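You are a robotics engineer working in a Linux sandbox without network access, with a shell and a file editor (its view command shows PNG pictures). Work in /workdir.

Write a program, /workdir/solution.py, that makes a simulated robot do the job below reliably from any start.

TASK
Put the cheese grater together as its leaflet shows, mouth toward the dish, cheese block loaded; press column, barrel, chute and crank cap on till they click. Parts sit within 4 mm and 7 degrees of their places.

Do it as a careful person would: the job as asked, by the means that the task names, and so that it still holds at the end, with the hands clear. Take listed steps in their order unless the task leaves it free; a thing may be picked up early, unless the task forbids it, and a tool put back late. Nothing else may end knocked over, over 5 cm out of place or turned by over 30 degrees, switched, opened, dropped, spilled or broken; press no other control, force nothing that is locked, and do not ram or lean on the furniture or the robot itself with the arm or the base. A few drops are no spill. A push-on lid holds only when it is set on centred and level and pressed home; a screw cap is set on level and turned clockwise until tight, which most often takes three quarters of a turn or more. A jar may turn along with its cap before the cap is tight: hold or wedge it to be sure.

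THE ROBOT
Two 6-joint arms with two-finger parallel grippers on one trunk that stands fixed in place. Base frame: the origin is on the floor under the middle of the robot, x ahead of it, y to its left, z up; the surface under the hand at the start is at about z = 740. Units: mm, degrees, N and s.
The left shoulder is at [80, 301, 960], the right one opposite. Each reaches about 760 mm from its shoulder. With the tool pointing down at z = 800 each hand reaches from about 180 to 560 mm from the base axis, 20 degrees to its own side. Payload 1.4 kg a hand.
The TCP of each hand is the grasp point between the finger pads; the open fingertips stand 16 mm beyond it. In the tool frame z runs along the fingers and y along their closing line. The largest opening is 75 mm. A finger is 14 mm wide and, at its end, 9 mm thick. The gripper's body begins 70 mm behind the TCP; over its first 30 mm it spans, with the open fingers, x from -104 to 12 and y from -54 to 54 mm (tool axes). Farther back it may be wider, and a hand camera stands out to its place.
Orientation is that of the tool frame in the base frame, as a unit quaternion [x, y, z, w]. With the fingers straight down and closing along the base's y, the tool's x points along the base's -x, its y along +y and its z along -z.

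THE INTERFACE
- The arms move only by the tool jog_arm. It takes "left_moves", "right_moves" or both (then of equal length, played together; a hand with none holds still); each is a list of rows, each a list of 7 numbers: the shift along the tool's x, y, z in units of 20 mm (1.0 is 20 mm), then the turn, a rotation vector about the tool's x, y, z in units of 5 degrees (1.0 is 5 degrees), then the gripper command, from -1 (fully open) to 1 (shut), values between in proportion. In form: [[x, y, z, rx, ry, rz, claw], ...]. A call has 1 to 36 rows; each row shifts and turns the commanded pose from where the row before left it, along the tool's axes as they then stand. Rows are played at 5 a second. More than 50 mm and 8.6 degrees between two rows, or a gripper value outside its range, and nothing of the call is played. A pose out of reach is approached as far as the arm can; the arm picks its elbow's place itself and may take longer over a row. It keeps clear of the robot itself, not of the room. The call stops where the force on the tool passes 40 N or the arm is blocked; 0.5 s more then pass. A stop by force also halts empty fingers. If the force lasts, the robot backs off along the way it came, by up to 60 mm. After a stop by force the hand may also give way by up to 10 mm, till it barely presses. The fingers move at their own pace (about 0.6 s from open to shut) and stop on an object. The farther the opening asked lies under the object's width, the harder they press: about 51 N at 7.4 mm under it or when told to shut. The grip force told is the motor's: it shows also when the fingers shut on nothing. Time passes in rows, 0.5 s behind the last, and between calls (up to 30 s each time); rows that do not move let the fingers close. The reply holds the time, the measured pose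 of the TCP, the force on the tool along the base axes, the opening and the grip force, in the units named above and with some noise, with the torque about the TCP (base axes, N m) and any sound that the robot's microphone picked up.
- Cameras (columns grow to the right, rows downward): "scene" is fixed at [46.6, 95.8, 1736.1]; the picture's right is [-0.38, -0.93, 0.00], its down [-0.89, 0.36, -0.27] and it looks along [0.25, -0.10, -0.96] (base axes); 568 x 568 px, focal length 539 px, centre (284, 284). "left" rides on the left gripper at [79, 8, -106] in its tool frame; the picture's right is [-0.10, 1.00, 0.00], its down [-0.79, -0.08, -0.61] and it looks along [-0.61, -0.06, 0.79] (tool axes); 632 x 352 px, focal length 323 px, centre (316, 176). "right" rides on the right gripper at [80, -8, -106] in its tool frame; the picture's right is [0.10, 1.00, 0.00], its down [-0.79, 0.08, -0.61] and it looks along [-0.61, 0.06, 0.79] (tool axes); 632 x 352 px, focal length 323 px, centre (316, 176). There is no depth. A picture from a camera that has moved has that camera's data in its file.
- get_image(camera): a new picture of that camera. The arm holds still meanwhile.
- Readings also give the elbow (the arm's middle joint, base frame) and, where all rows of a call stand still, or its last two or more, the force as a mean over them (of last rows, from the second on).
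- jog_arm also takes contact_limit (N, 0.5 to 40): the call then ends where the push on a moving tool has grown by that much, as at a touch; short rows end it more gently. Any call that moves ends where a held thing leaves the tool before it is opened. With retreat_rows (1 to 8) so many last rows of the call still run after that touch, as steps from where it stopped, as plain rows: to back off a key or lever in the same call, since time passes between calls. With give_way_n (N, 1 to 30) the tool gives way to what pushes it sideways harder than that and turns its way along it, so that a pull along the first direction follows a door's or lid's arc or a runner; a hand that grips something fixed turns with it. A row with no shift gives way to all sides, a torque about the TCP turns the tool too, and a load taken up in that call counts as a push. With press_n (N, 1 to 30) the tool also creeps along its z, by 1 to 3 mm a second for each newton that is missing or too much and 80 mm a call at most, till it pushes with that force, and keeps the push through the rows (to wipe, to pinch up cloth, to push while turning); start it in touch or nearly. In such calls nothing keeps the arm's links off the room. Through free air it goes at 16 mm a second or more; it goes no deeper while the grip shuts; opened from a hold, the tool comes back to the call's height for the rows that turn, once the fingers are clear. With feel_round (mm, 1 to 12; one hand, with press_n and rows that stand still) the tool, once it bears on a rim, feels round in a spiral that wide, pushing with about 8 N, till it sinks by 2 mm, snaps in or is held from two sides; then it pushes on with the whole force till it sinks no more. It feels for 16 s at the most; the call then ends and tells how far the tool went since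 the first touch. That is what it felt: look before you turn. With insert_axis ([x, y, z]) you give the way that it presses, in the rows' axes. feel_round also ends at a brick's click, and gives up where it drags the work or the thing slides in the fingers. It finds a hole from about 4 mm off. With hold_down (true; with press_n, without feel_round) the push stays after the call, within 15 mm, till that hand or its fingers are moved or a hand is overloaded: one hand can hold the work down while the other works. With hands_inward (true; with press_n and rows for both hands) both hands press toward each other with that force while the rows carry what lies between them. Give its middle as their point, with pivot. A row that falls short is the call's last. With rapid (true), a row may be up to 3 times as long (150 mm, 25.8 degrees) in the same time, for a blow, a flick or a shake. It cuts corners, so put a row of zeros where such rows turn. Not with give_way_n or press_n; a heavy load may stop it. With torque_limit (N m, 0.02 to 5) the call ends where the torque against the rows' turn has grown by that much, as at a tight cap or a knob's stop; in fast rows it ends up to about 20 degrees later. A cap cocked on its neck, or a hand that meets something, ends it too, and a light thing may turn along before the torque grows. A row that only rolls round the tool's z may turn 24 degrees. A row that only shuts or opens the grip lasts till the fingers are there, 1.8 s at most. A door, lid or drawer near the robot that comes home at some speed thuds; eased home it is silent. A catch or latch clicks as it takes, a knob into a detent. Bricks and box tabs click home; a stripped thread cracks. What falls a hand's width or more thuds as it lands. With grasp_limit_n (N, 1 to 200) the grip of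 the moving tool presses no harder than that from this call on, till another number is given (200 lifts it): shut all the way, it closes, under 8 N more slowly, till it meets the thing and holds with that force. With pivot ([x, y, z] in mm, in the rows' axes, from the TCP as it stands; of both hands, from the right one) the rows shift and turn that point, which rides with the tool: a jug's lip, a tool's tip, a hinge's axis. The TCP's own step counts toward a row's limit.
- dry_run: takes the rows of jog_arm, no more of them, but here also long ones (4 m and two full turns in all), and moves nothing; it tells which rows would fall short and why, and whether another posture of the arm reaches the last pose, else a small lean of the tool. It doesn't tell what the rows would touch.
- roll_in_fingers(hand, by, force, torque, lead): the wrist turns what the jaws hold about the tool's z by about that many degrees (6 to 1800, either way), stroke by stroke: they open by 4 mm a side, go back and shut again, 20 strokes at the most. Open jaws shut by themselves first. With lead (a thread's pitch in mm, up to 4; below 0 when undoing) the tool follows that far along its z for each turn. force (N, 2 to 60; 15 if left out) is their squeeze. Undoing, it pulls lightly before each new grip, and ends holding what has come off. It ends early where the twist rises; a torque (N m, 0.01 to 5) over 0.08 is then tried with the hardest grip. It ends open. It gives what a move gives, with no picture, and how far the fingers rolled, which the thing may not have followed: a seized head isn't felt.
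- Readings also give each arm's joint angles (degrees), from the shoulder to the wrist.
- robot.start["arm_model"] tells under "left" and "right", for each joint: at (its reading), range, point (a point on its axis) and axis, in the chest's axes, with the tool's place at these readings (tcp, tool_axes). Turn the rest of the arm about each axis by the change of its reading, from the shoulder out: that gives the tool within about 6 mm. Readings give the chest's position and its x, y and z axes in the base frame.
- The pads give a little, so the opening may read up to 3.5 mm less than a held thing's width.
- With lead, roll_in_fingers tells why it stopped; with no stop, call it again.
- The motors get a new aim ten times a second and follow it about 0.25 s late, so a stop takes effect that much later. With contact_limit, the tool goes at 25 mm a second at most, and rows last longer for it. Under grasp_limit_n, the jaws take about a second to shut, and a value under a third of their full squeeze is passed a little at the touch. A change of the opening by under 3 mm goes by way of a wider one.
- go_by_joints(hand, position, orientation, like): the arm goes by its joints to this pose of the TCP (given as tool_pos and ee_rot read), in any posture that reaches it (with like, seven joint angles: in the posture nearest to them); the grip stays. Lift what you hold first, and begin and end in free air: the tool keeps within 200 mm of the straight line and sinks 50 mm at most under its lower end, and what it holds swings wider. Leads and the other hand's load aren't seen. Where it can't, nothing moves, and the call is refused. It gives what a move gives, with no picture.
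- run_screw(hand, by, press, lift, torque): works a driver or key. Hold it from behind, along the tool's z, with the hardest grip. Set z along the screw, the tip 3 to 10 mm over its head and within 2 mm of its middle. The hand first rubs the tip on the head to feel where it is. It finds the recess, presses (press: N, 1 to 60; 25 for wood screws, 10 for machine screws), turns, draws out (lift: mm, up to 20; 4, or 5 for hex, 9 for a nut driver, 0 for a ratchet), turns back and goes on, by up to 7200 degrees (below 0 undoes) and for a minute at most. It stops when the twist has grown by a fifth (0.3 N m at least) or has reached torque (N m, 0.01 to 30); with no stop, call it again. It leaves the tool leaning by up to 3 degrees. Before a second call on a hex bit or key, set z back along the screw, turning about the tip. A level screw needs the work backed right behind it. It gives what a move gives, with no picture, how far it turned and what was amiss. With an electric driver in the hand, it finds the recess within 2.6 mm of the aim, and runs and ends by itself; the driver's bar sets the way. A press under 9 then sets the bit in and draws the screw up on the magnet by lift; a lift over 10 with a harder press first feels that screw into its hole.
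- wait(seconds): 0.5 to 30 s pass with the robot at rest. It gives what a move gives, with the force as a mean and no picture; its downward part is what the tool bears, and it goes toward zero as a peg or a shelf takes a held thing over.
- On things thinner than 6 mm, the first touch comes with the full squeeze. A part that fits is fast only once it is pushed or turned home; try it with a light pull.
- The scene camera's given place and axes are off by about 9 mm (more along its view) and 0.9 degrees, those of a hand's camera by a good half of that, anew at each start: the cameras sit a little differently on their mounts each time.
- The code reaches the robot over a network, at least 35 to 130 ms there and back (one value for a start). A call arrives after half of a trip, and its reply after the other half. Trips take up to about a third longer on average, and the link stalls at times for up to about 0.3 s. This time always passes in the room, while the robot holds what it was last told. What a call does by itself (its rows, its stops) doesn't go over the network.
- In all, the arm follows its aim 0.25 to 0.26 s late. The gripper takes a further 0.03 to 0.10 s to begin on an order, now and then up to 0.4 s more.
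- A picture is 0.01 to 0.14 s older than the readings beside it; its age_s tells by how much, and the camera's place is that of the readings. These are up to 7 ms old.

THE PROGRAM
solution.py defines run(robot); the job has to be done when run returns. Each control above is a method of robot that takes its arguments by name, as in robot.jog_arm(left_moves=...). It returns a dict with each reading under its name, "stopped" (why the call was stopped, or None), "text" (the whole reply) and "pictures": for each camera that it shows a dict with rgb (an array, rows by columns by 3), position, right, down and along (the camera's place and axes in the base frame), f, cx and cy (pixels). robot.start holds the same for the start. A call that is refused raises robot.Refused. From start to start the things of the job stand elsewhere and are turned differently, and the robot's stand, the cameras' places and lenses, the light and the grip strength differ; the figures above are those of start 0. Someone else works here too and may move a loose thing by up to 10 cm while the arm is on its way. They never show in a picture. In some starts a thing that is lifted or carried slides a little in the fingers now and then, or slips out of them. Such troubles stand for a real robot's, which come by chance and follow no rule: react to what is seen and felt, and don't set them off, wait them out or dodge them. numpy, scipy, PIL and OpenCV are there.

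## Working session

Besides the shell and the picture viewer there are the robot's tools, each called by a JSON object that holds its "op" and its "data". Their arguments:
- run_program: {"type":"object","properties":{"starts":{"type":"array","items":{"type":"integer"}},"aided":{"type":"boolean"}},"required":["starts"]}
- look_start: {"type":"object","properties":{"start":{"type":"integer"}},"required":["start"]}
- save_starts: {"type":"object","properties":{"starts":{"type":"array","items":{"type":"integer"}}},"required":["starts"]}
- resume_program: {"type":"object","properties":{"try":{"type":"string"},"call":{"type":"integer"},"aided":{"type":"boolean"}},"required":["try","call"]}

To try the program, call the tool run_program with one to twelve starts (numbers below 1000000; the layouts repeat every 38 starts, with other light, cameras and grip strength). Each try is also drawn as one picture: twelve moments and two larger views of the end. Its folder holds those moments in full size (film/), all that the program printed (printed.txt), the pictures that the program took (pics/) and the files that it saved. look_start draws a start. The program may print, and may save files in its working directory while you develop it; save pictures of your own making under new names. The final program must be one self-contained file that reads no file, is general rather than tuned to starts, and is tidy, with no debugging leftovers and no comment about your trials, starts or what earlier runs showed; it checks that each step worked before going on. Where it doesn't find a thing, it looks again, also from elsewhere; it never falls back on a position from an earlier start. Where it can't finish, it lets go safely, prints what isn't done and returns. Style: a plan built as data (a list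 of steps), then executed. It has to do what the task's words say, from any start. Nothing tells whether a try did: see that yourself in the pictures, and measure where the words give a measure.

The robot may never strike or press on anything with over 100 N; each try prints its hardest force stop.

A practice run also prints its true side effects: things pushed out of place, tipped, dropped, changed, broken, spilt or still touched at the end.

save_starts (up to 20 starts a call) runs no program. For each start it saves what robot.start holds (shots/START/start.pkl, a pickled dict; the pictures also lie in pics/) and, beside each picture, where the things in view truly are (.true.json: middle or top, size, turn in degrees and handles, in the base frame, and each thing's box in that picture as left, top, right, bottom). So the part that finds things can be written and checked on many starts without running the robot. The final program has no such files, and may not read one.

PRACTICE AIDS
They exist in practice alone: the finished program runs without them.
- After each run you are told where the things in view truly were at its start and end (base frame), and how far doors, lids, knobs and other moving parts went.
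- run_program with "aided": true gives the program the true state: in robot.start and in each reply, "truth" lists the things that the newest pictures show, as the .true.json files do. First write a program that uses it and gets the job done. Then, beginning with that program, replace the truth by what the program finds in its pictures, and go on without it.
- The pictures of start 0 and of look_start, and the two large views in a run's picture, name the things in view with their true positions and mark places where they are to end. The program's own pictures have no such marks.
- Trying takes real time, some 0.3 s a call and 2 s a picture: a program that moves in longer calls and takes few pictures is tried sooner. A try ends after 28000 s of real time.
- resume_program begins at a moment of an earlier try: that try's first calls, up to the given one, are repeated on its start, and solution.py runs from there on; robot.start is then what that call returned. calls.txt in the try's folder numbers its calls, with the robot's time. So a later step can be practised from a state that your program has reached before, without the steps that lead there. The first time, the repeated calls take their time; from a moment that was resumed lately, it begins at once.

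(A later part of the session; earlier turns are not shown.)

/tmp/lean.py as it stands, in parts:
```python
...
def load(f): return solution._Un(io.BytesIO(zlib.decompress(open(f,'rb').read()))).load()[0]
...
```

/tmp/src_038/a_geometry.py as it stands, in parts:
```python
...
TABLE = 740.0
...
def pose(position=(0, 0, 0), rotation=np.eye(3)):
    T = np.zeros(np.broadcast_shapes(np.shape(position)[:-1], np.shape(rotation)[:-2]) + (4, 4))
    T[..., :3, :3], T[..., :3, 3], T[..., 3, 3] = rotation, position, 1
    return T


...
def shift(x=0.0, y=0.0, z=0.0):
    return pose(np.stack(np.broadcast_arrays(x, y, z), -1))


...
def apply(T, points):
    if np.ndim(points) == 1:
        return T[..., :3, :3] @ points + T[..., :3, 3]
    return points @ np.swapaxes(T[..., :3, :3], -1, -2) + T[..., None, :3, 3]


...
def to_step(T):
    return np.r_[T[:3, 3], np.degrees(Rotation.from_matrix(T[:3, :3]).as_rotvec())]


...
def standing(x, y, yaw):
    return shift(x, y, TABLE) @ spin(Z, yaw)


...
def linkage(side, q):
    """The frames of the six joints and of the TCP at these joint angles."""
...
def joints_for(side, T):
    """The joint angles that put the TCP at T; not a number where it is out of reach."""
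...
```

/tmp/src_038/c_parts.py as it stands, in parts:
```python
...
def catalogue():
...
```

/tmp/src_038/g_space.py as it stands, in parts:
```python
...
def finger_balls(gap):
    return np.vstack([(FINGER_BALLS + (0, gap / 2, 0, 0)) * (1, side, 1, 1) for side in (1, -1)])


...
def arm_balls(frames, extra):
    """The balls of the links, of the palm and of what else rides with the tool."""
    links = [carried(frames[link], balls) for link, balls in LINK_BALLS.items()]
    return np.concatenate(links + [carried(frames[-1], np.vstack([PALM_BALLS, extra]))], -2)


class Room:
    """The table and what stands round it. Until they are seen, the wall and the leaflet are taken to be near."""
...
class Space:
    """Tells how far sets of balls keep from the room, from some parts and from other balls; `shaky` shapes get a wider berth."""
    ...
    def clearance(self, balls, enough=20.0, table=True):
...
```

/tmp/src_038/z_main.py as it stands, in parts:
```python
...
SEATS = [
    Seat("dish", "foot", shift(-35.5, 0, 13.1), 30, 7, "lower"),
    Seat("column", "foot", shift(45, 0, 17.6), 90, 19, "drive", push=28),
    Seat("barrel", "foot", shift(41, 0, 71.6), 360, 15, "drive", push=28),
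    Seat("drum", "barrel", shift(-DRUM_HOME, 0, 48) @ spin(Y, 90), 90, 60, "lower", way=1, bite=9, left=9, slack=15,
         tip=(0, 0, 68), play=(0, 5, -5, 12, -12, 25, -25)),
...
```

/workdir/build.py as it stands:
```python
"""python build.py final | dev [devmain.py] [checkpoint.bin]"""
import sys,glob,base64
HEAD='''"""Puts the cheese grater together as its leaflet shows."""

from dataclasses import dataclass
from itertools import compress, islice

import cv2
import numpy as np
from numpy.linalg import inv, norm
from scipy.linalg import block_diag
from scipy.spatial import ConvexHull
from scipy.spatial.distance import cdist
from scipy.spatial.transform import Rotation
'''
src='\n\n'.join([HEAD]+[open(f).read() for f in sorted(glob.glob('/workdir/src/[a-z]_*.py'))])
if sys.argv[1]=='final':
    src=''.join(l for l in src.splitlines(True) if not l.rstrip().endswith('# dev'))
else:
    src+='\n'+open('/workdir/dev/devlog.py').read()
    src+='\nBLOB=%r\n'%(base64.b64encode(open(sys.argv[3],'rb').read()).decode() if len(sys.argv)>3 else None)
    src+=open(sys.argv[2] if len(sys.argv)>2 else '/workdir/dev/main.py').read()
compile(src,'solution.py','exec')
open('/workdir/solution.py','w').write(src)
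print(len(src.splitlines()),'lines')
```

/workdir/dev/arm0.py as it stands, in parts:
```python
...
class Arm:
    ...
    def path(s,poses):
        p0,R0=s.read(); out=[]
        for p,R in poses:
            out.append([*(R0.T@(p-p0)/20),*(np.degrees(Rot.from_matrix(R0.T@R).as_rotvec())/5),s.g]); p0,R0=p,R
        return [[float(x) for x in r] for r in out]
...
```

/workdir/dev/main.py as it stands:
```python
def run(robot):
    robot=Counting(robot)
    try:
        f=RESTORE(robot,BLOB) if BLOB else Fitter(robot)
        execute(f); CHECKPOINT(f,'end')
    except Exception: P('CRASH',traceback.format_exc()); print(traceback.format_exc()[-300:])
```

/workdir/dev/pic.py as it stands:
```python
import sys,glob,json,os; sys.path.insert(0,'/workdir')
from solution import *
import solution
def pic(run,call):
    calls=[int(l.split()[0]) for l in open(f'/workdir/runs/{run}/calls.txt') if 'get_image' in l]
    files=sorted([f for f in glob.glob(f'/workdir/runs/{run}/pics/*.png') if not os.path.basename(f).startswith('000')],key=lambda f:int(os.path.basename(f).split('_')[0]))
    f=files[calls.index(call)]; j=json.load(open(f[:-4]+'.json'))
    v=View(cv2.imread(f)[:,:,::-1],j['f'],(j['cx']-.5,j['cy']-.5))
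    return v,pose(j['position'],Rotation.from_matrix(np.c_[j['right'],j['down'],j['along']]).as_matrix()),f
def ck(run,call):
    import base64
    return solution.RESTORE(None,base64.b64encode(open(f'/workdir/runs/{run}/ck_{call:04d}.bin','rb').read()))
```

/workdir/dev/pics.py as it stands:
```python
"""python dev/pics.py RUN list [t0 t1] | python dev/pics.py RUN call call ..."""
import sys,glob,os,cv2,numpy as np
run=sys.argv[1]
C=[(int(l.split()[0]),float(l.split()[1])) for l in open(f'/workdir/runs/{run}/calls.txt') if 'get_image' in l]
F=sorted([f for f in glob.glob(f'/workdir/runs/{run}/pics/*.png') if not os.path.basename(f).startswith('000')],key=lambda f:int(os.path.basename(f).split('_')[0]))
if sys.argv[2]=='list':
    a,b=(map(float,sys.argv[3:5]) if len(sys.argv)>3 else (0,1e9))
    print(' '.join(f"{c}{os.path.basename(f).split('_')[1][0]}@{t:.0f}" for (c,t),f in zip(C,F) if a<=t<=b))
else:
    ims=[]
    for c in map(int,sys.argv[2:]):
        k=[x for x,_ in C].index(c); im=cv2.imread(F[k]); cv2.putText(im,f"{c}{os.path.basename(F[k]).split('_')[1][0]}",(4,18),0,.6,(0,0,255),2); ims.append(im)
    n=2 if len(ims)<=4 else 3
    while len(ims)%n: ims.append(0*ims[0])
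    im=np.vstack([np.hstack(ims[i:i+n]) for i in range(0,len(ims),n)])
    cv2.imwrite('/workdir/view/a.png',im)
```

View /workdir/view/a.png

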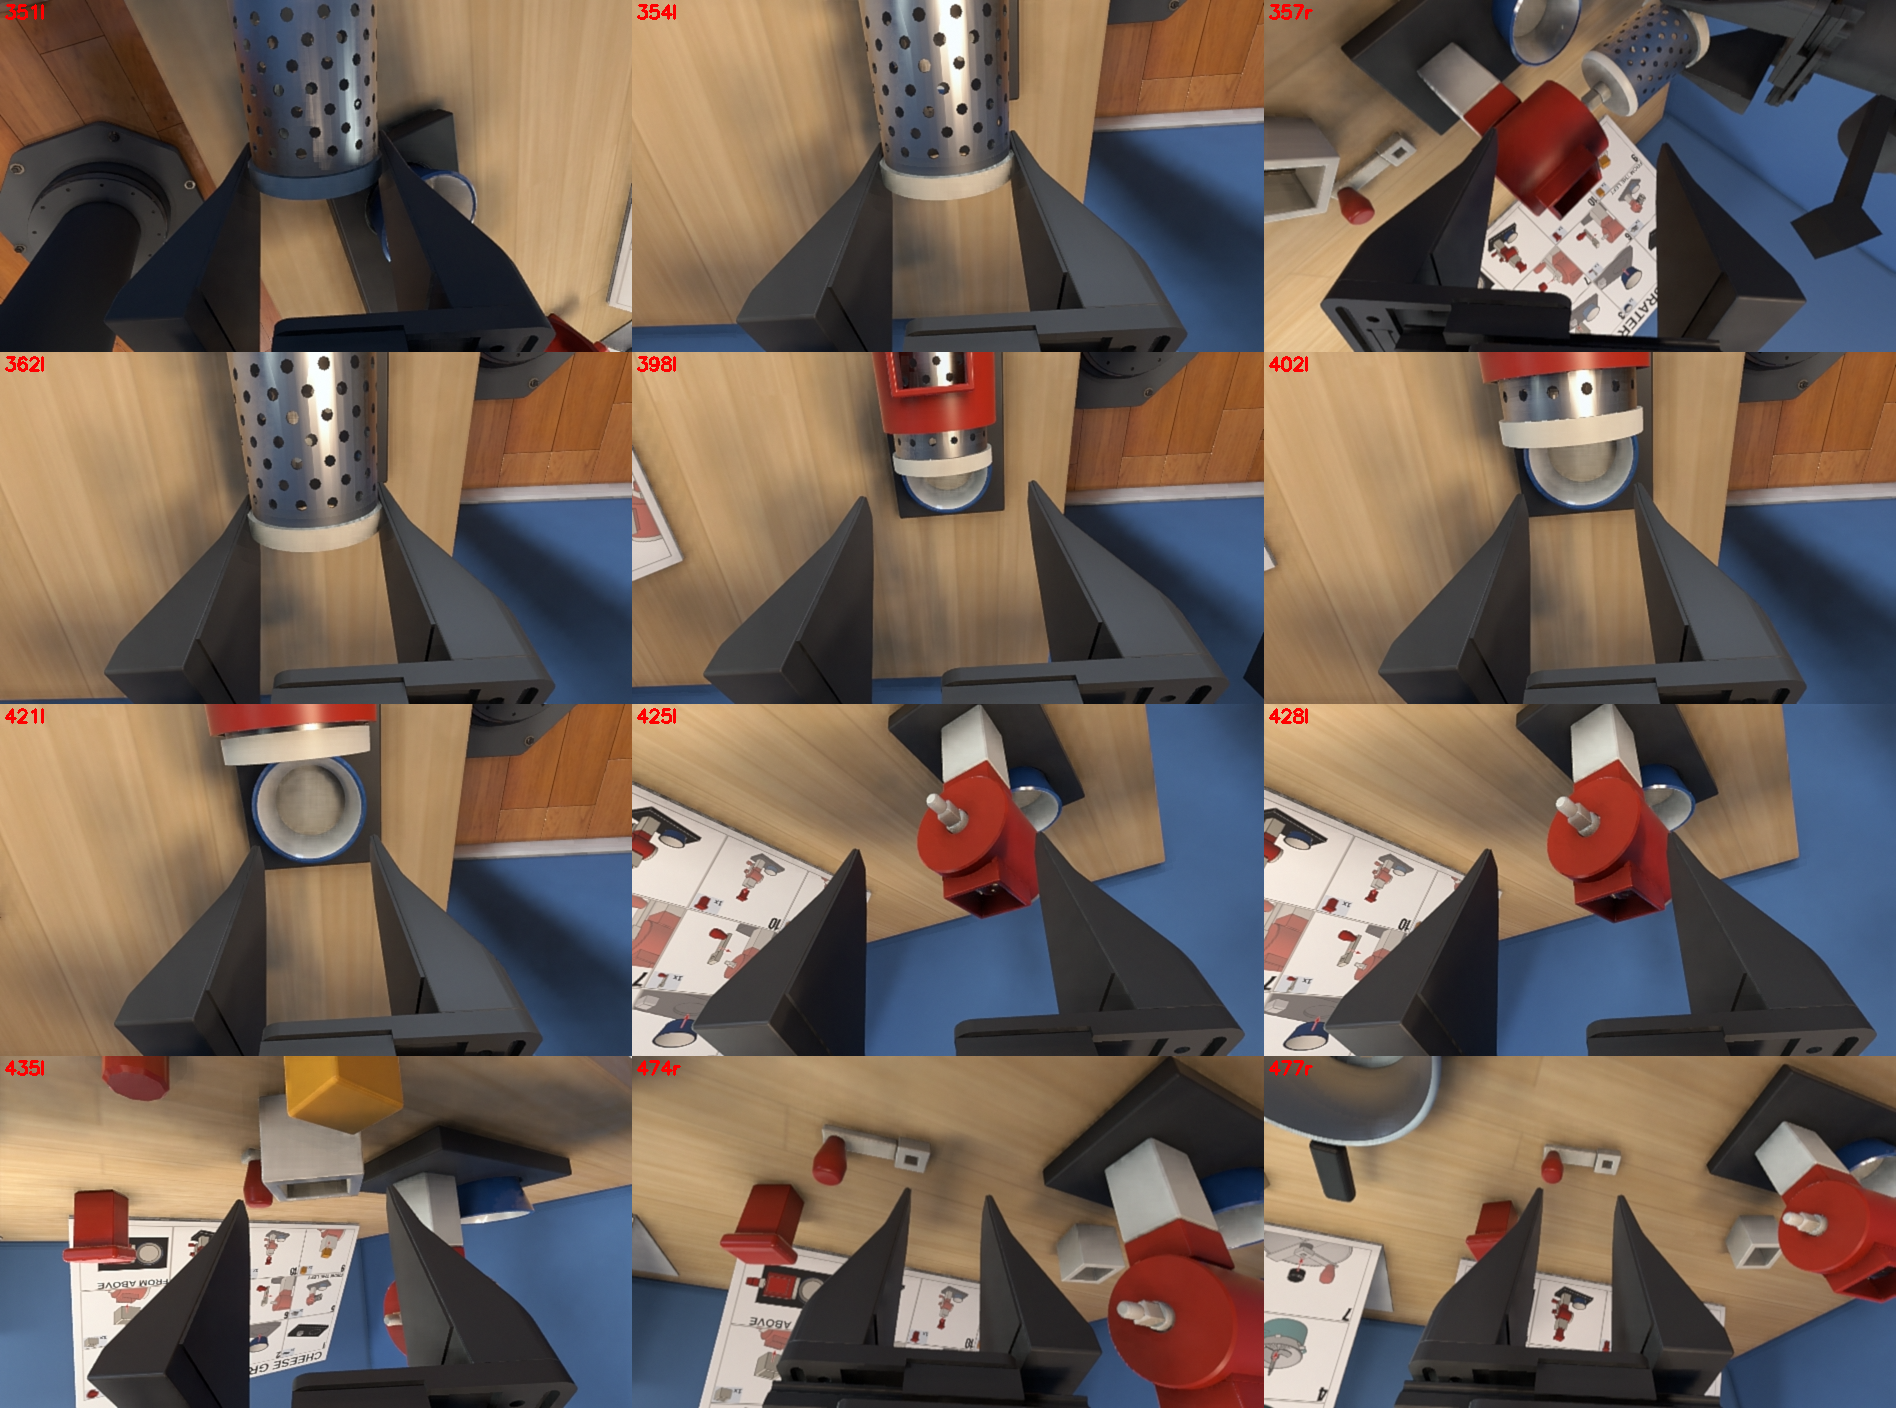

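```bash
cd /workdir && rm -f view/a.png; python dev/pics.py 038_start311 532 565 569 574 582 585 587 605 608 618 635 640
```

```text
(no output)
```

View /workdir/view/a.png

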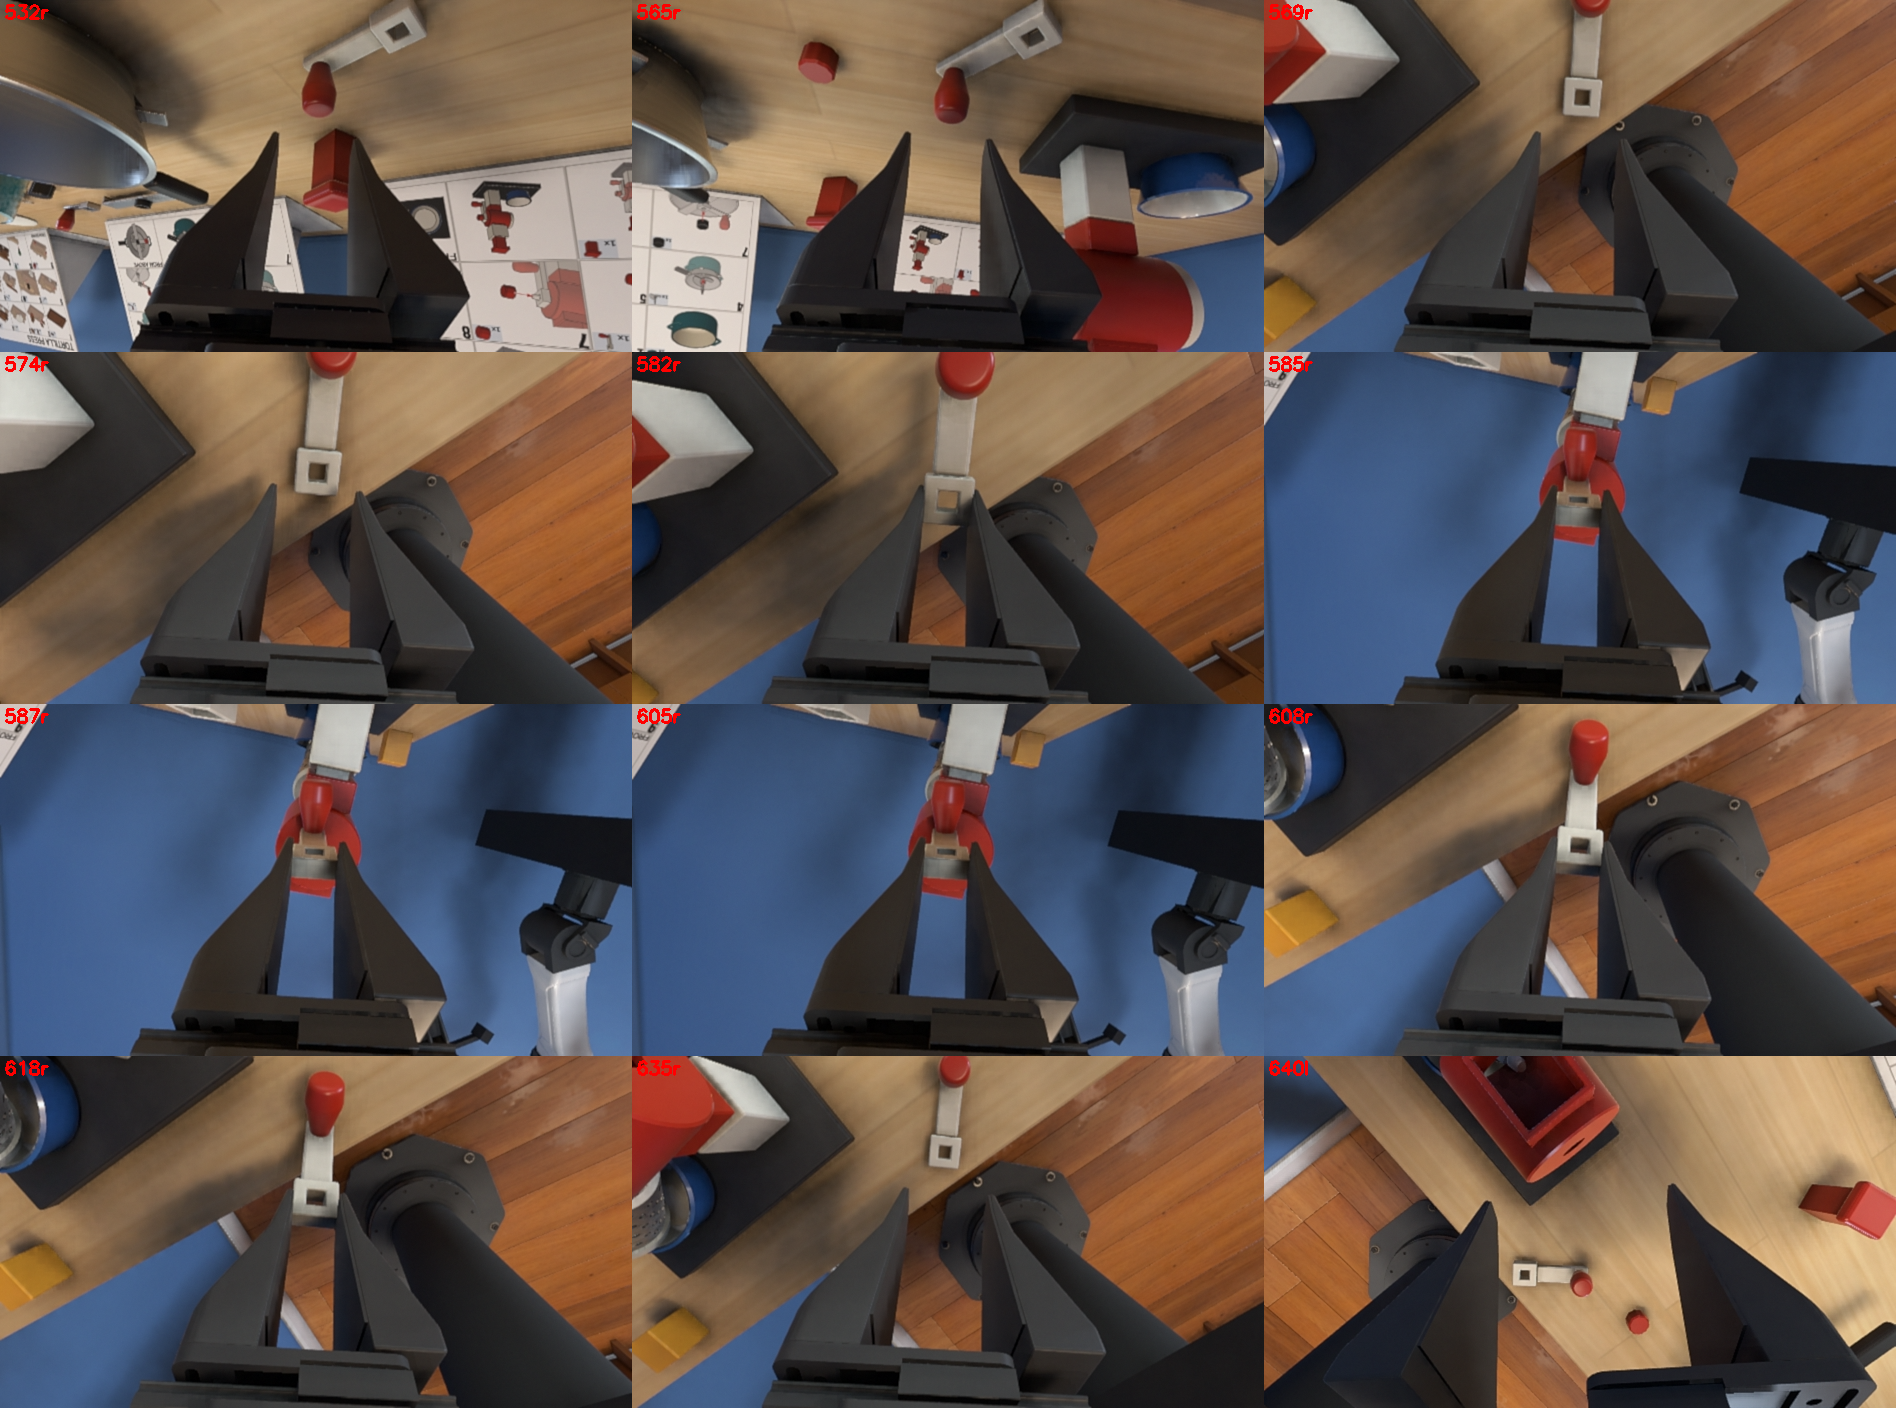

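```bash
cd /workdir && cat src/g_space.py; sed -n 575,590p runs/038_start311/calls.txt; cat runs/038_start311/pics/581_right.json; echo; cat runs/038_start311/pics/584_right.json
```

```text
# ---------------------------------------------------------------- free space
# The arm and the hand are sets of balls (x, y, z, radius).

OPEN = 75.0
LINK_BALLS = {
    1: [(0, 0, z, 48) for z in (60, 130, 200)],
    2: [(0, 0, 0, 62)] + [(-60, 0, z, 44) for z in (20, 70, 120, 170, 220)],
    3: [(0, 0, 0, 48), (0, 0, 40, 42), (0, 0, 74, 42), (-50, 0, 74, 42)],
}
PALM_BALLS = np.array([(x, y, -85, 20) for x in (-89, -60, -31, -3) for y in (-45, -15, 15, 45)]
                      + [(-44, 0, z, 38) for z in (-115, -145)] + [(-84, 0, -120, 22)]
                      + [(x, 0, -113, 15) for x in (10, 35, 60)] + [(85 + 7 * k, y, -114 + 5.5 * k, 19) for k in (-1, 1) for y in (-13, 13)], float)


def block_balls(end, far, thickness):
    """Balls that fill a block of a finger from its end back, and small ones along the edges of that end."""
    big, small = thickness / 2, thickness / 6
    inside = np.linspace(7.5 - big, far + big, int((7.5 - far) / big / 1.4) + 1)
    along = np.linspace(7.5 - small, far + small, int((7.5 - far) / 13) + 2)
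    return ([(x, big, end - big, big) for x in inside] + [(x, thickness - small, end - small, small) for x in along]
            + [(far + small, y, end - small, small) for y in (small + 1, big)])


FINGER_BALLS = np.array([(x, 4.5, 11.5, 4.5) for x in (3, -3)] + [(x, 4.5, -7, 4.5) for x in (3, -7, -17, -27)]
                        + [(3, 4.5, z, 4.5) for z in range(-15, -60, -9)]
                        + block_balls(5.7, -32, 9) + block_balls(-12.6, -52, 18) + block_balls(-32.5, -82, 24.5)
                        + [(x, 12, -60, 12) for x in np.linspace(-4.5, -94, 6)])


def finger_balls(gap):
    return np.vstack([(FINGER_BALLS + (0, gap / 2, 0, 0)) * (1, side, 1, 1) for side in (1, -1)])


def carried(T, balls):
    balls = np.asarray(balls, float)
    centres = apply(T, balls[:, :3])
    return np.concatenate([centres, np.broadcast_to(balls[:, 3:], centres.shape[:-1] + (1,))], -1)


def arm_balls(frames, extra):
    """The balls of the links, of the palm and of what else rides with the tool."""
    links = [carried(frames[link], balls) for link, balls in LINK_BALLS.items()]
    return np.concatenate(links + [carried(frames[-1], np.vstack([PALM_BALLS, extra]))], -2)


class Room:
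    """The table and what stands round it. Until they are seen, the wall and the leaflet are taken to be near."""

    def __init__(self):
        self.wall, self.leaflet, self.mill = 420.0, 580.0, -180.0
        self.borders = {BLUE: np.zeros((0, 3)), PALE: np.zeros((0, 3))}

    def study(self, view, camera, things):
        """Measures where the table's wood meets the blue wall and the white leaflet, leaving out these things."""
        colours = np.where(view.blocked | view.silhouette(view.screens + things), -1, view.colours.astype(int))
        wood = cv2.morphologyEx(np.uint8(colours == WOOD), cv2.MORPH_OPEN, np.ones((9, 9)))
        if camera[2, 3] < TABLE + 250:
            return
        for colour in self.borders:
            _, labels, sizes, _ = cv2.connectedComponentsWithStats(np.uint8(colours == colour))
            large = np.uint8((sizes[labels, cv2.CC_STAT_AREA] > 5000) & (labels > 0))
            points = on_level(view, camera, np.argwhere(wood & grown(large, 5))[:, ::-1], TABLE)
            x, y, _ = points.T
            chosen = (y > 350) & (x > 250) & (x < 700) if colour == BLUE else (x > 540) & (y > -130) & (y < 400)
            self.borders[colour] = np.vstack([self.borders[colour], points[chosen]])
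        if self.seen(BLUE):
            self.wall = np.median(self.borders[BLUE][:, 1])
        if self.seen(PALE):
            self.leaflet = np.percentile(self.borders[PALE][:, 0], 30)

    def seen(self, colour):
        return len(self.borders[colour]) > (300 if colour == BLUE else 600)

    def distance(self, points):
        x, y, z = np.moveaxis(points, -1, 0)
        ramp = (self.leaflet - x) * 0.89 + (z - TABLE) * 0.45
        return np.min([self.wall - 6 - y, np.maximum(ramp - 6, z - TABLE - 275), np.maximum(y - self.mill, z - TABLE - 105),
                       np.maximum(x - 172, z - 880), np.hypot(x, y) - 70], 0)


class Space:
    """Tells how far sets of balls keep from the room, from some parts and from other balls; `shaky` shapes get a wider berth."""

    def __init__(self, room, placed, balls=None, shaky=()):
        self.room, self.balls, self.shaky = room, balls, shaky
        self.placed = [(shape, inv(there), apply(there, shape.middle)) for shape, there in placed]
        self.top = max((apply(there, shape.corners)[:, 2].max() for shape, there in placed), default=TABLE)

    def clearance(self, balls, enough=20.0, table=True):
        flat = balls.reshape(-1, 4)
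        centres, (x, y, z, radii) = flat[:, :3], flat.T.copy()
        gaps = np.minimum(self.room.distance(centres), z - TABLE if table else np.inf) - radii
        low = np.flatnonzero(z - radii < self.top + enough)
        x, y, z, reach = x[low], y[low], z[low], radii[low] + enough
        for shape, into, (a, b, c) in self.placed:
            near = low[(x - a) ** 2 + (y - b) ** 2 + (z - c) ** 2 < (1.25 * shape.radius + reach) ** 2]
            gap = shape.distance(apply(into, centres[near])) - radii[near]
            gaps[near] = np.minimum(gaps[near], gap - np.clip(0.75 * gap, 0, 3.5 * (shape in self.shaky)))
        if self.balls is not None:
            big = self.balls[self.balls[:, 3] > 7]
            gaps = np.minimum(gaps, (cdist(big[:, :3], centres) - big[:, 3:]).min(0) - radii - 12)
        return np.minimum(gaps.reshape(balls.shape[:-1]).min(-1), enough)


def joint_line(a, b, degrees):
    return np.linspace(a, b, int(np.abs((b - a) * (1.5, 1.5, 1.2, 0.8, 0.6, 0.5)).max() / degrees) + 2)


def find_route(clearance, start, goal, rng, margin):
    """Joint angles to pass through, found by growing a tree from either end; `clearance` rates arrays of them.

    The way keeps `margin` mm from everything, except near its ends."""
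    ends = clearance(np.array([start, goal]))

    def free(a, b):
        line = joint_line(a, b, 1.5)
        wanted = [end - 2 + 2.5 * np.abs(line - q).max(1) for end, q in zip(ends, (start, goal))]
        return np.all(clearance(line) > np.minimum(np.min(wanted, 0), margin))

    trees, route = [[[start]], [[goal]]], [start, goal] if free(start, goal) else None
    for attempt in range(900):
        if route:
            break
        aim = start + (goal - start) * rng.uniform(-0.1, 1.1) + rng.normal(size=6) * (10 + attempt / 15) * (0.6, 1, 1, 1, 1, 1)
        aim = np.clip(aim - (0, 10, 0, 0, 0, 0), LOWEST + (5, 5, 30, 5, 15, 5), HIGHEST - (5, 5, 5, 5, 15, 5))
        reached = []
        for tree in trees:
            branch = min(tree, key=lambda branch: norm(branch[-1] - aim))
            near = branch[-1] + (aim - branch[-1]) * min(1, 12 / norm(aim - branch[-1]))
            if free(branch[-1], near):
                reached += [branch + [aim]] * int(free(near, aim))
                tree.append(branch + [aim if reached and reached[-1][0] is branch[0] else near])
        if len(reached) == 2:
            route = reached[0] + reached[1][-2::-1]
    if route is None:
        return None
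    route = [q for a, b in zip(route, route[1:]) for q in np.linspace(a, b, 5)[:-1]] + [goal]
    for _ in range(60):
        i, j = sorted(rng.integers(len(route), size=2))
        if j > i + 1 and free(route[i], route[j]):
            del route[i + 1:j]
    return route
575 758.4 s jog_arm
576 759.3 s jog_arm
577 760.3 s jog_arm
578 761.7 s jog_arm
579 762.9 s jog_arm
580 764.0 s jog_arm
581 764.8 s jog_arm
582 764.9 s get_image
583 770.8 s jog_arm
584 771.6 s jog_arm
585 771.6 s get_image
586 772.9 s jog_arm
587 772.9 s get_image
588 774.8 s jog_arm
589 774.9 s get_image
590 776.2 s jog_arm
cat: runs/038_start311/pics/581_right.json: No such file or directory
cat: runs/038_start311/pics/584_right.json: No such file or directory
```

```bash
cd /workdir && cat src/f_scene.py; cat dev/fake.py | head -90
```

```text
# ---------------------------------------------------------------- the scene

ROLLS = np.arange(-45, 45, 2.0)


class Scene:
    """Keeps track of the parts in the pictures of the hands' cameras."""

    def __init__(self):
        self.belief, self.shapes = Belief(), catalogue()
        self.parts = {name: Part(self.belief, name, self.shapes[name]) for name in LOOKS}

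    def known(self):
        return [part for part in self.parts.values() if part.known()]

    def study(self, view, camera, seek=()):
        """Brings the belief up to date with one picture; gives the matches of the parts that it shows."""
        def others(part, riders=()):
            seen = inv(camera.world())
            return [(other.shape, seen @ other.world()) for other in self.known() if other not in (part, *riders)] + view.screens

        def extent(part):
            return len(Sighting(view, part.shape, inv(camera.world()) @ part.world(), reach=0).points)

        matches = {}
        for part in filter(Part.known, sorted(filter(extent, self.known()), key=extent, reverse=True)):
            match = best_match(view, part.shape, *self.belief.doubt(camera, part), others(part))
            if match is None or match.count < (12 if part.bearer else 20):
                continue
            coloured = colours_fit(view, part, match.seen_at, others(part), (DARK,))[0] > 0.6
            DOUBT(part, match, colours_fit(view, part, match.seen_at, others(part), (DARK,))[0])  # dev
            bare_hub = part.name == "cap" and isinstance(part.bearer, Part) and view.share(RED, part.shape, match.seen_at) < 0.25
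            if match.support > part.support + (-0.1 if coloured else 0.15) and match.surprise < 30 and not bare_hub:
                self.belief.learn(camera, part, match.seen_at, *match.evidence())
                part.sightings, part.misses, matches[part.name] = part.sightings + 1, 0, match
            elif match.sighting.share > 0.6 or part.bearer and match.count > 100 and match.support < 0.42:
                part.misses += 1
                gone = part.name != "hopper" and (part.misses > 1 or match.support < 0.3)
                if part.bearer is None and (gone or part.sightings < 2):
                    part.lose()
                elif isinstance(part.bearer, Part) and part.misses < 5:
                    self.belief.forget(part.slot, spread(1, 1, 1, 1.5, 1.5, 1), 1.0)
        for part in self.parts.values():
            riders = [other for other in self.parts.values() if other is not part and other.on(part) is not None]
            if part.local is None or part.name in seek:
                to_beat = matches[part.name].support + 0.04 if part.name in matches else 0
                match = self.find(view, camera, part, riders, others(part, riders), to_beat)
                if match:
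                    matches[part.name] = match
            if part.name in matches and part.may_be_over():
                self.check_end(view, part, inv(camera.world()) @ part.world(), others(part))
            if part.name in matches and part.name in ("foot", "barrel") and part.bearer is None and not riders:
                self.check_turn(view, part, matches[part.name].seen_at, others(part))
        return matches

    @staticmethod
    def check_turn(view, part, seen_at, others):
        """Turns a part end for end in the belief if the last pictures bear that out better."""
        now, turned = (Sighting(view, part.shape, at, others, 3).support(at) for at in (seen_at, seen_at @ spin(Z, 180)))
        part.lead = min(part.lead + now - turned, 0.5)
        if part.lead < -0.05:
            LOG("TURNED", None, part.name, part.lead)  # dev
            part.roll(180)
            part.lead *= -1

    @staticmethod
    def check_end(view, part, seen_at, others):
        """Turns a part over in the belief if the end that the camera sees has a socket and should not, or the other way."""
        under = seen_at[:3, 2] @ seen_at[:3, 3] > 0
        end_at = seen_at if under else seen_at @ part.over
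        pixels = view.project(apply(end_at, SOCKETS[part.name]))
        shown = (view.free(pixels) & (view.at(view.silhouette(others), pixels) == 0)).all(0)
        if shown.mean() > 0.7 and end_at[:3, 2] @ end_at[:3, 3] > 0.0025 * np.sum(end_at[:3, 3] ** 2):
            contrast = np.percentile(np.abs(np.subtract(*view.at(view.logs[..., 0], pixels[:, shown]))), 85)
            LOG("end", None, part.name, round(float(contrast), 2), bool(under))  # dev
            if contrast < 0.1 if under else contrast > 0.2:
                part.turn_over()

    def square_scores(self, view, camera):
        """How well a picture bears out the edges of the drum's square, at each of ROLLS."""
        seen = inv(camera.world())
        others = [(part.shape, seen @ part.world()) for part in self.known()]
        nudges = np.c_[grid((-0.4, 0, 0.4), (-0.4, 0, 0.4)), np.zeros(9)]
        scores = np.zeros(len(ROLLS))
        for k, seen_at in enumerate(seen @ self.parts["drum"].world() @ spin(Z, ROLLS)):
            sighting = Sighting(view, self.shapes["square"], seen_at, others, reach=0)
            if len(sighting.points) < 15:
                return 0 * scores
            strength = view.strength(view.project(apply(seen_at, sighting.points) + nudges[:, None]), sighting.normals)
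            scores[k] = (strength / (strength + 0.04)).mean(1).max()
        return scores - np.median(scores)

    def find(self, view, camera, part, riders, others, to_beat):
        """Searches the whole picture for a part that is on the table, with the parts that it bears."""
        def allowed(spots):
            return np.abs(spots[:, 1] + 228) < 108 if part.name == "hopper" else spots[:, 1] > -300

        trial, best = Part(self.belief, part.name, part.shape), None
        if riders:
            trial.shape = Shape.joined([(each.shape, each.on(part)) for each in (part, *riders)])
            trial.colours, trial.support = (DARK, PALE, BLUE, RED), 0.55
        for there in (there for rest in part.rests for there in candidates(view, camera.world(), trial, rest, others, allowed)):
            trial.lay(there, 5, 6)
            expected, doubt = self.belief.doubt(camera, trial)
            match = Match(view, trial.shape, expected, doubt, expected, others)
            own, alike, wood = colours_fit(view, trial, match.seen_at, others)
            whole = match.sighting.share > (0.5 if part.name == "hopper" else 0.65)
            sound = whole and match.support > trial.support and own > 0.7 and alike < 0.35 and wood > 0.3
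            DEBUG(part.name, there, match, own, alike, wood, sound)  # dev
            if sound and (best is None or match.support > best[0].support):
                best = match, there
        self.belief.dismiss(trial)
        if best and best[0].support > to_beat:
            match, there = best
            reverse, was = there[:3, 2] @ part.lay_at[:3, 2] < -0.3, part.local
            part.lay(there, 10, 10)
            self.belief.learn(camera, part, match.seen_at, *match.evidence())
            if reverse and part.may_be_over():
                part.turn_over()
            if was is not None:
                part.roll(part.period * np.rint(yaw_of(inv(part.local) @ was) / part.period))
            part.sightings, part.misses = 1, 0
            return match
# smoke test: kinematic fake robot, truth-seeded belief
import sys,os,pickle,json,time; sys.path.insert(0,'/workdir'); D='/tmp/fk'+os.environ.get('FK',''); os.makedirs(D,exist_ok=True); os.chdir(D)
from solution import *
import solution
solution.CHECKPOINT=lambda c,t:solution.P('STEP',t)
def true_pose(t): return standing(t['centre'][0],t['centre'][1],t['yaw'])
def layout(s):
    d=[t for c in ('scene','left','right') for t in json.load(open(f'/workdir/shots/{s}/pics/000_{c}.true.json'))['things']]
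    T={solution._NAMES.get(t['name'],t['name']):true_pose(t) for t in d}; T['hopper']=T['mill hopper']@shift(-35); room=Room()
    room.wall=T['hopper'][1,3]+708; room.leaflet=T['hopper'][0,3]+35+230; room.mill=T['hopper'][1,3]-80
    return {n:T[n] for n in LOOKS},room
class Fake:
    Refused=RuntimeError
    def __init__(s,k):
        s.start=pickle.load(open(f'/workdir/shots/{k}/start.pkl','rb')); s.r={k:v for k,v in s.start.items()}; s.r['text']=''; s.r['stopped']=None; s.width={}; s.cmd={}; s.want=0
    def jog_arm(s,**kw):
        for h in SIDES:
            if h+'_moves' in kw:
                T=pose(s.r[h+'_tool_pos'],Rotation.from_quat(s.r[h+'_ee_rot']).as_matrix()); assert 0<len(kw[h+'_moves'])<=36
                q=joints_for(SIDES[h],T); C=s.cmd.get(h,T); H=np.array([.1,.2,.12,.7,.5,.6])
                for row in kw[h+'_moves']:
                    st=np.array(row[:6])*Driver.ROW; assert norm(st[:3])<=50 and norm(st[3:])<=8.6,st
                    C=C@from_step(st); c=joints_for(SIDES[h],C); q=np.clip(q,c-H,c+H)
                s.cmd[h]=C; T=linkage(SIDES[h],q)[-1]; s.r[h+'_joint angles']=list(np.insert(q,2,0).round(1))
                if row[6]<1: s.width[h]=0
                s.r[h+'_tool_pos']=list(T[:3,3].round(1)); s.r[h+'_ee_rot']=list(Rotation.from_matrix(T[:3,:3]).as_quat().round(3)); s.r[h+'_finger_gap']=max((1-row[6])*37.5,s.want*(row[6]==1))
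        return s.r
    def get_image(s,camera): return s.r
def seeded(k):
    f=Fitter(Counting(Fake(k))); T,f.room=layout(k)
    for n,p in f.parts.items(): p.lay(T[n],1,1); p.sightings=5
    pl=[T[n][:2,3] for n in T if n!='hopper']; f.span=np.min(pl,0),np.max(pl,0)
    def look(hand,seek=()):
        for p in f.parts.values(): p.sightings+=1
        return {n:None for n in f.parts}
    f.look=look; slide=f.slide; leave=f.leave
    def l2(j,short):
        leave(j,0)
    f.leave=l2
    def d2(j,t): f.clicks+=1; return t
    f.drive=f.pinch=d2
    seize=f.seize
    def p2(part,move): f.robot.r.want=move.width; seize(part,move)
    f.seize=p2; f.view=None; f.scene.square_scores=lambda *a:1.0*(np.abs(ROLLS-1)<.5)
    return f
if __name__=='__main__':
    for k in map(int,sys.argv[1:]):
        f=seeded(k); t=time.time(); solution._S['calls']=0; solution.P('=====',k); execute(f); print(k,'calls',solution._S['calls'],'secs',round(time.time()-t),flush=True)
```

```bash
cd /workdir && ls runs/038_start311/pics | sort -n | sed -n '170,200p' | tr '\n' ' '; python build.py dev >/dev/null; cat > /tmp/r311.py <<'E'
import sys; sys.path.insert(0,'/workdir/dev'); import os; os.chdir('/tmp')
from pic import *
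run='038_start311'
j0=json.load(open(f'/workdir/runs/{run}/pics/000_right.json')); print(j0)
for c in (574,582,585,668):
    v,C,f=pic(run,c); print(c,f,C[:3,3],C[:3,2]*100)
E
python /tmp/r311.py
```

```text
545_left.png 554_left.json 554_left.png 556_left.json 556_left.png 559_left.json 559_left.png 576_left.json 576_left.png 580_right.json 580_right.png 585_right.json 585_right.png 597_right.json 597_right.png 599_right.json 599_right.png 602_right.json 602_right.png 614_right.json 614_right.png 618_right.json 618_right.png 623_right.json 623_right.png 632_right.json 632_right.png 635_right.json 635_right.png 637_right.json 637_right.png {'position': [225.0, -388.5, 1066.3], 'right': [-0.0887, 0.9961, -0.0039], 'down': [0.7941, 0.073, 0.6033], 'along': [0.6012, 0.0505, -0.7975], 'f': 322.6, 'cx': 316.0, 'cy': 176.0, 'age_s': 0.03}
574 /workdir/runs/038_start311/pics/623_right.png [389.3  27.7 909.4] [-23.8  16.4 -95.7]
582 /workdir/runs/038_start311/pics/632_right.png [397.2  21.7 933.2] [-23.3  15.3 -96. ]
585 /workdir/runs/038_start311/pics/635_right.png [ 485.5 -106.8  839.6] [-12.4  96.1  24.6]
668 /workdir/runs/038_start311/pics/720_right.png [483.5 -91.5 878.9] [-13.6  98.3  12.6]
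```

```bash
cd /workdir && cat > /tmp/r311.py <<'E'
import sys; sys.path.insert(0,'/workdir/dev'); import os; os.chdir('/tmp')
from pic import *
run='038_start311'
st=pickle.load(open('/workdir/shots/0/start.pkl','rb')); p=st['pictures']['right']
rd=pose(st['right_tool_pos'],Rotation.from_quat(st['right_ee_rot']).as_matrix()); cam=inv(rd)@pose(p['position'],Rotation.from_matrix(np.c_[p['right'],p['down'],p['along']]).as_matrix())
T={c:pic(run,c)[1]@inv(cam) for c in (574,582,585,608,665,668)}
for c in T: print(c,T[c][:3,3],'z',T[c][:3,2]*100,'x',T[c][:3,0]*100,joints_for(-1,T[c]))
sh=catalogue(); foot=standing(465,163,-88); S={s.part:s for s in SEATS}
W={'foot':foot}
for n in ('dish','column','barrel','drum'): W[n]=W[S[n].base]@S[n].at
room=Room(); room.wall=478; room.leaflet=780; room.mill=-310
crank=W['drum']@S['crank'].at
for n in W: print(n,W[n][:3,3])
print('shaft tip',apply(W['drum'],96*Z))
a,b=joints_for(-1,T[582]),joints_for(-1,T[585])
print('crank in hand if hover 45',to_step(inv(T[585])@W['drum']@shift(z=76.3+45)))
for s in np.linspace(0,1,21):
    q=a+(b-a)*s; F=linkage(-1,q); B=arm_balls(F,finger_balls(18))
    print(round(s,2),F[-1][:3,3],[round(float(Space(room,[(sh[n],W[n])]).clearance(B,60,False))) for n in W], round(float((B[:,2]-B[:,3]).min()-TABLE)))
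E
python /tmp/r311.py
```

```text
574 [358.8  48.9 781.5] z [ 29.9 -19.7 -93.4] x [ 71.7 -59.9  35.6] [ 61.9  56.1  74.1  51.9 110.9 -78.3]
582 [367.3  41.4 805. ] z [ 30.5 -20.4 -93. ] x [ 72.  -59.   36.6] [ 60.7  53.1  74.2  54.4 111.5 -79.9]
585 [469.4  21.6 871.2] z [  1.7  92.3 -38.4] x [ 13.  -38.3 -91.5] [ 24.8  37.4 101.   -4.7  33.8 -46.4]
608 [330.6  84.2 817.3] z [ 29.5  -3.8 -95.5] x [ 77.1 -58.1  26.1] [ 65.7  48.3  78.1  48.4 106.5 -79.1]
665 [363.7  39.3 806.2] z [ 29.7 -20.9 -93.2] x [ 70.1 -61.5  36.1] [ 60.9  52.9  74.2  55.2 111.2 -77.9]
668 [465.8  39.6 894.4] z [  1.4  87.  -49.3] x [ 14.6 -49.  -86. ] [ 28.6  35.7  92.5  10.8  40.8 -49.9]
foot [465. 163. 740.]
dish [463.8 198.5 753.1]
column [466.6 118.  757.6]
barrel [466.4 122.  811.6]
drum [465.  163.4 859.6]
shaft tip [468.3  67.5 859.6]
crank in hand if hover 45 [  2.7   0.9  23.5 174.7  11.1  35.2]
0.0 [367.3  41.4 805. ] [56, 57, 57, 54, 57] 48
0.05 [371.7  40.6 798.6] [49, 60, 60, 43, 48] 41
0.1 [376.3  40.5 793.1] [43, 60, 60, 34, 39] 35
0.15 [381.1  41.  788.7] [38, 60, 60, 26, 32] 31
0.2 [386.   41.9 785.4] [32, 60, 60, 21, 27] 27
0.25 [391.2  43.2 783.2] [28, 60, 56, 19, 25] 25
0.3 [396.7  44.6 782.1] [24, 60, 51, 13, 19] 23
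0.35 [402.4  46.2 782.2] [21, 60, 45, 9, 16] 23
0.4 [408.2  47.6 783.5] [21, 60, 38, 9, 14] 24
0.45 [414.3  48.9 785.9] [23, 60, 32, 5, 11] 27
0.5 [420.4  49.8 789.4] [26, 60, 28, 6, 13] 31
0.55 [426.6  50.3 793.9] [29, 60, 24, 2, 7] 35
0.6 [432.7  50.2 799.6] [33, 60, 22, -1, 5] 41
0.65 [438.7  49.5 806.1] [39, 60, 25, 2, 8] 48
0.7 [444.5  48.1 813.6] [46, 60, 32, 10, 4] 56
0.75 [450.   45.9 821.8] [54, 60, 39, 18, 3] 65
0.8 [455.   42.8 830.7] [60, 60, 45, 23, 1] 64
0.85 [459.6  38.8 840.2] [60, 60, 52, 29, 6] 64
0.9 [463.6  34.  850.2] [60, 60, 60, 35, 18] 65
0.95 [466.8  28.2 860.6] [60, 60, 60, 43, 24] 66
1.0 [469.4  21.6 871.2] [60, 60, 60, 52, 32] 68
```

```bash
cd /workdir && python dev/pics.py 038_start302 list 480 1500; cat runs/038_start302/printed.txt
```

```text
369l@483 372l@489 375r@495 381l@504 414l@537 418l@542 439l@563 443l@574 447l@584 450l@587 454l@597 457l@602 461l@612 464l@620 467l@623 471l@632 476l@637 488l@649 490l@650 493l@656 508l@672 512l@684 517l@689 526l@698 528l@699 531l@706 546l@721 551r@736 557r@741 569l@759 573r@768 578l@780 581l@789 584l@792 589r@804 594r@808 605r@819 608r@829 610r@830 612r@831 614r@833 616r@834 618r@835 620r@837 622r@838 624r@839 626r@840 628r@842 630r@843 633r@852 635r@853 637r@854 639r@855 641r@856 643r@857 669r@884 672r@889 675r@895 678r@903 681r@909 684r@916 687r@921 690r@928 695l@968 700l@973 708l@981 710l@982 714l@993 730l@1009 734l@1045 738l@1049 746l@1057 748l@1058 751l@1062 766l@1077 770r@1117 775r@1124 786r@1135 788r@1136 791r@1142 808r@1160 811r@1165 816l@1204 820l@1210 830l@1219 832l@1221 835l@1227 849l@1241 853r@1253 856r@1257 861l@1268 864l@1277 867l@1281 871l@1297 876l@1303 884l@1311 886l@1312 889l@1316 901l@1328 905r@1343 911r@1348 919r@1356 922r@1365 926l@1370 930l@1378 942r@1389 977r@1425 982l@1440 987l@1444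 997l@1454 999l@1455 1002l@1461 1017l@1476 1022r@1488 1027r@1492
setback: the crank is not seen where it was
setback: the crank slipped from the fingers
setback: a move was stopped: stopped in row 1 (right hand): the held thing left the tool; the commanded pose is now the measured one
setback: the crank is not seen in the fingers
setback: the right hand met something
setback: the cap did not go in
setback: a joint of the grater has popped open
the grater is put together
```

```bash
cd /workdir && rm -f view/a.png; python dev/pics.py 038_start302 557 569 573 589 594 605 608 633 643 669 672 678
```

```text
(no output)
```

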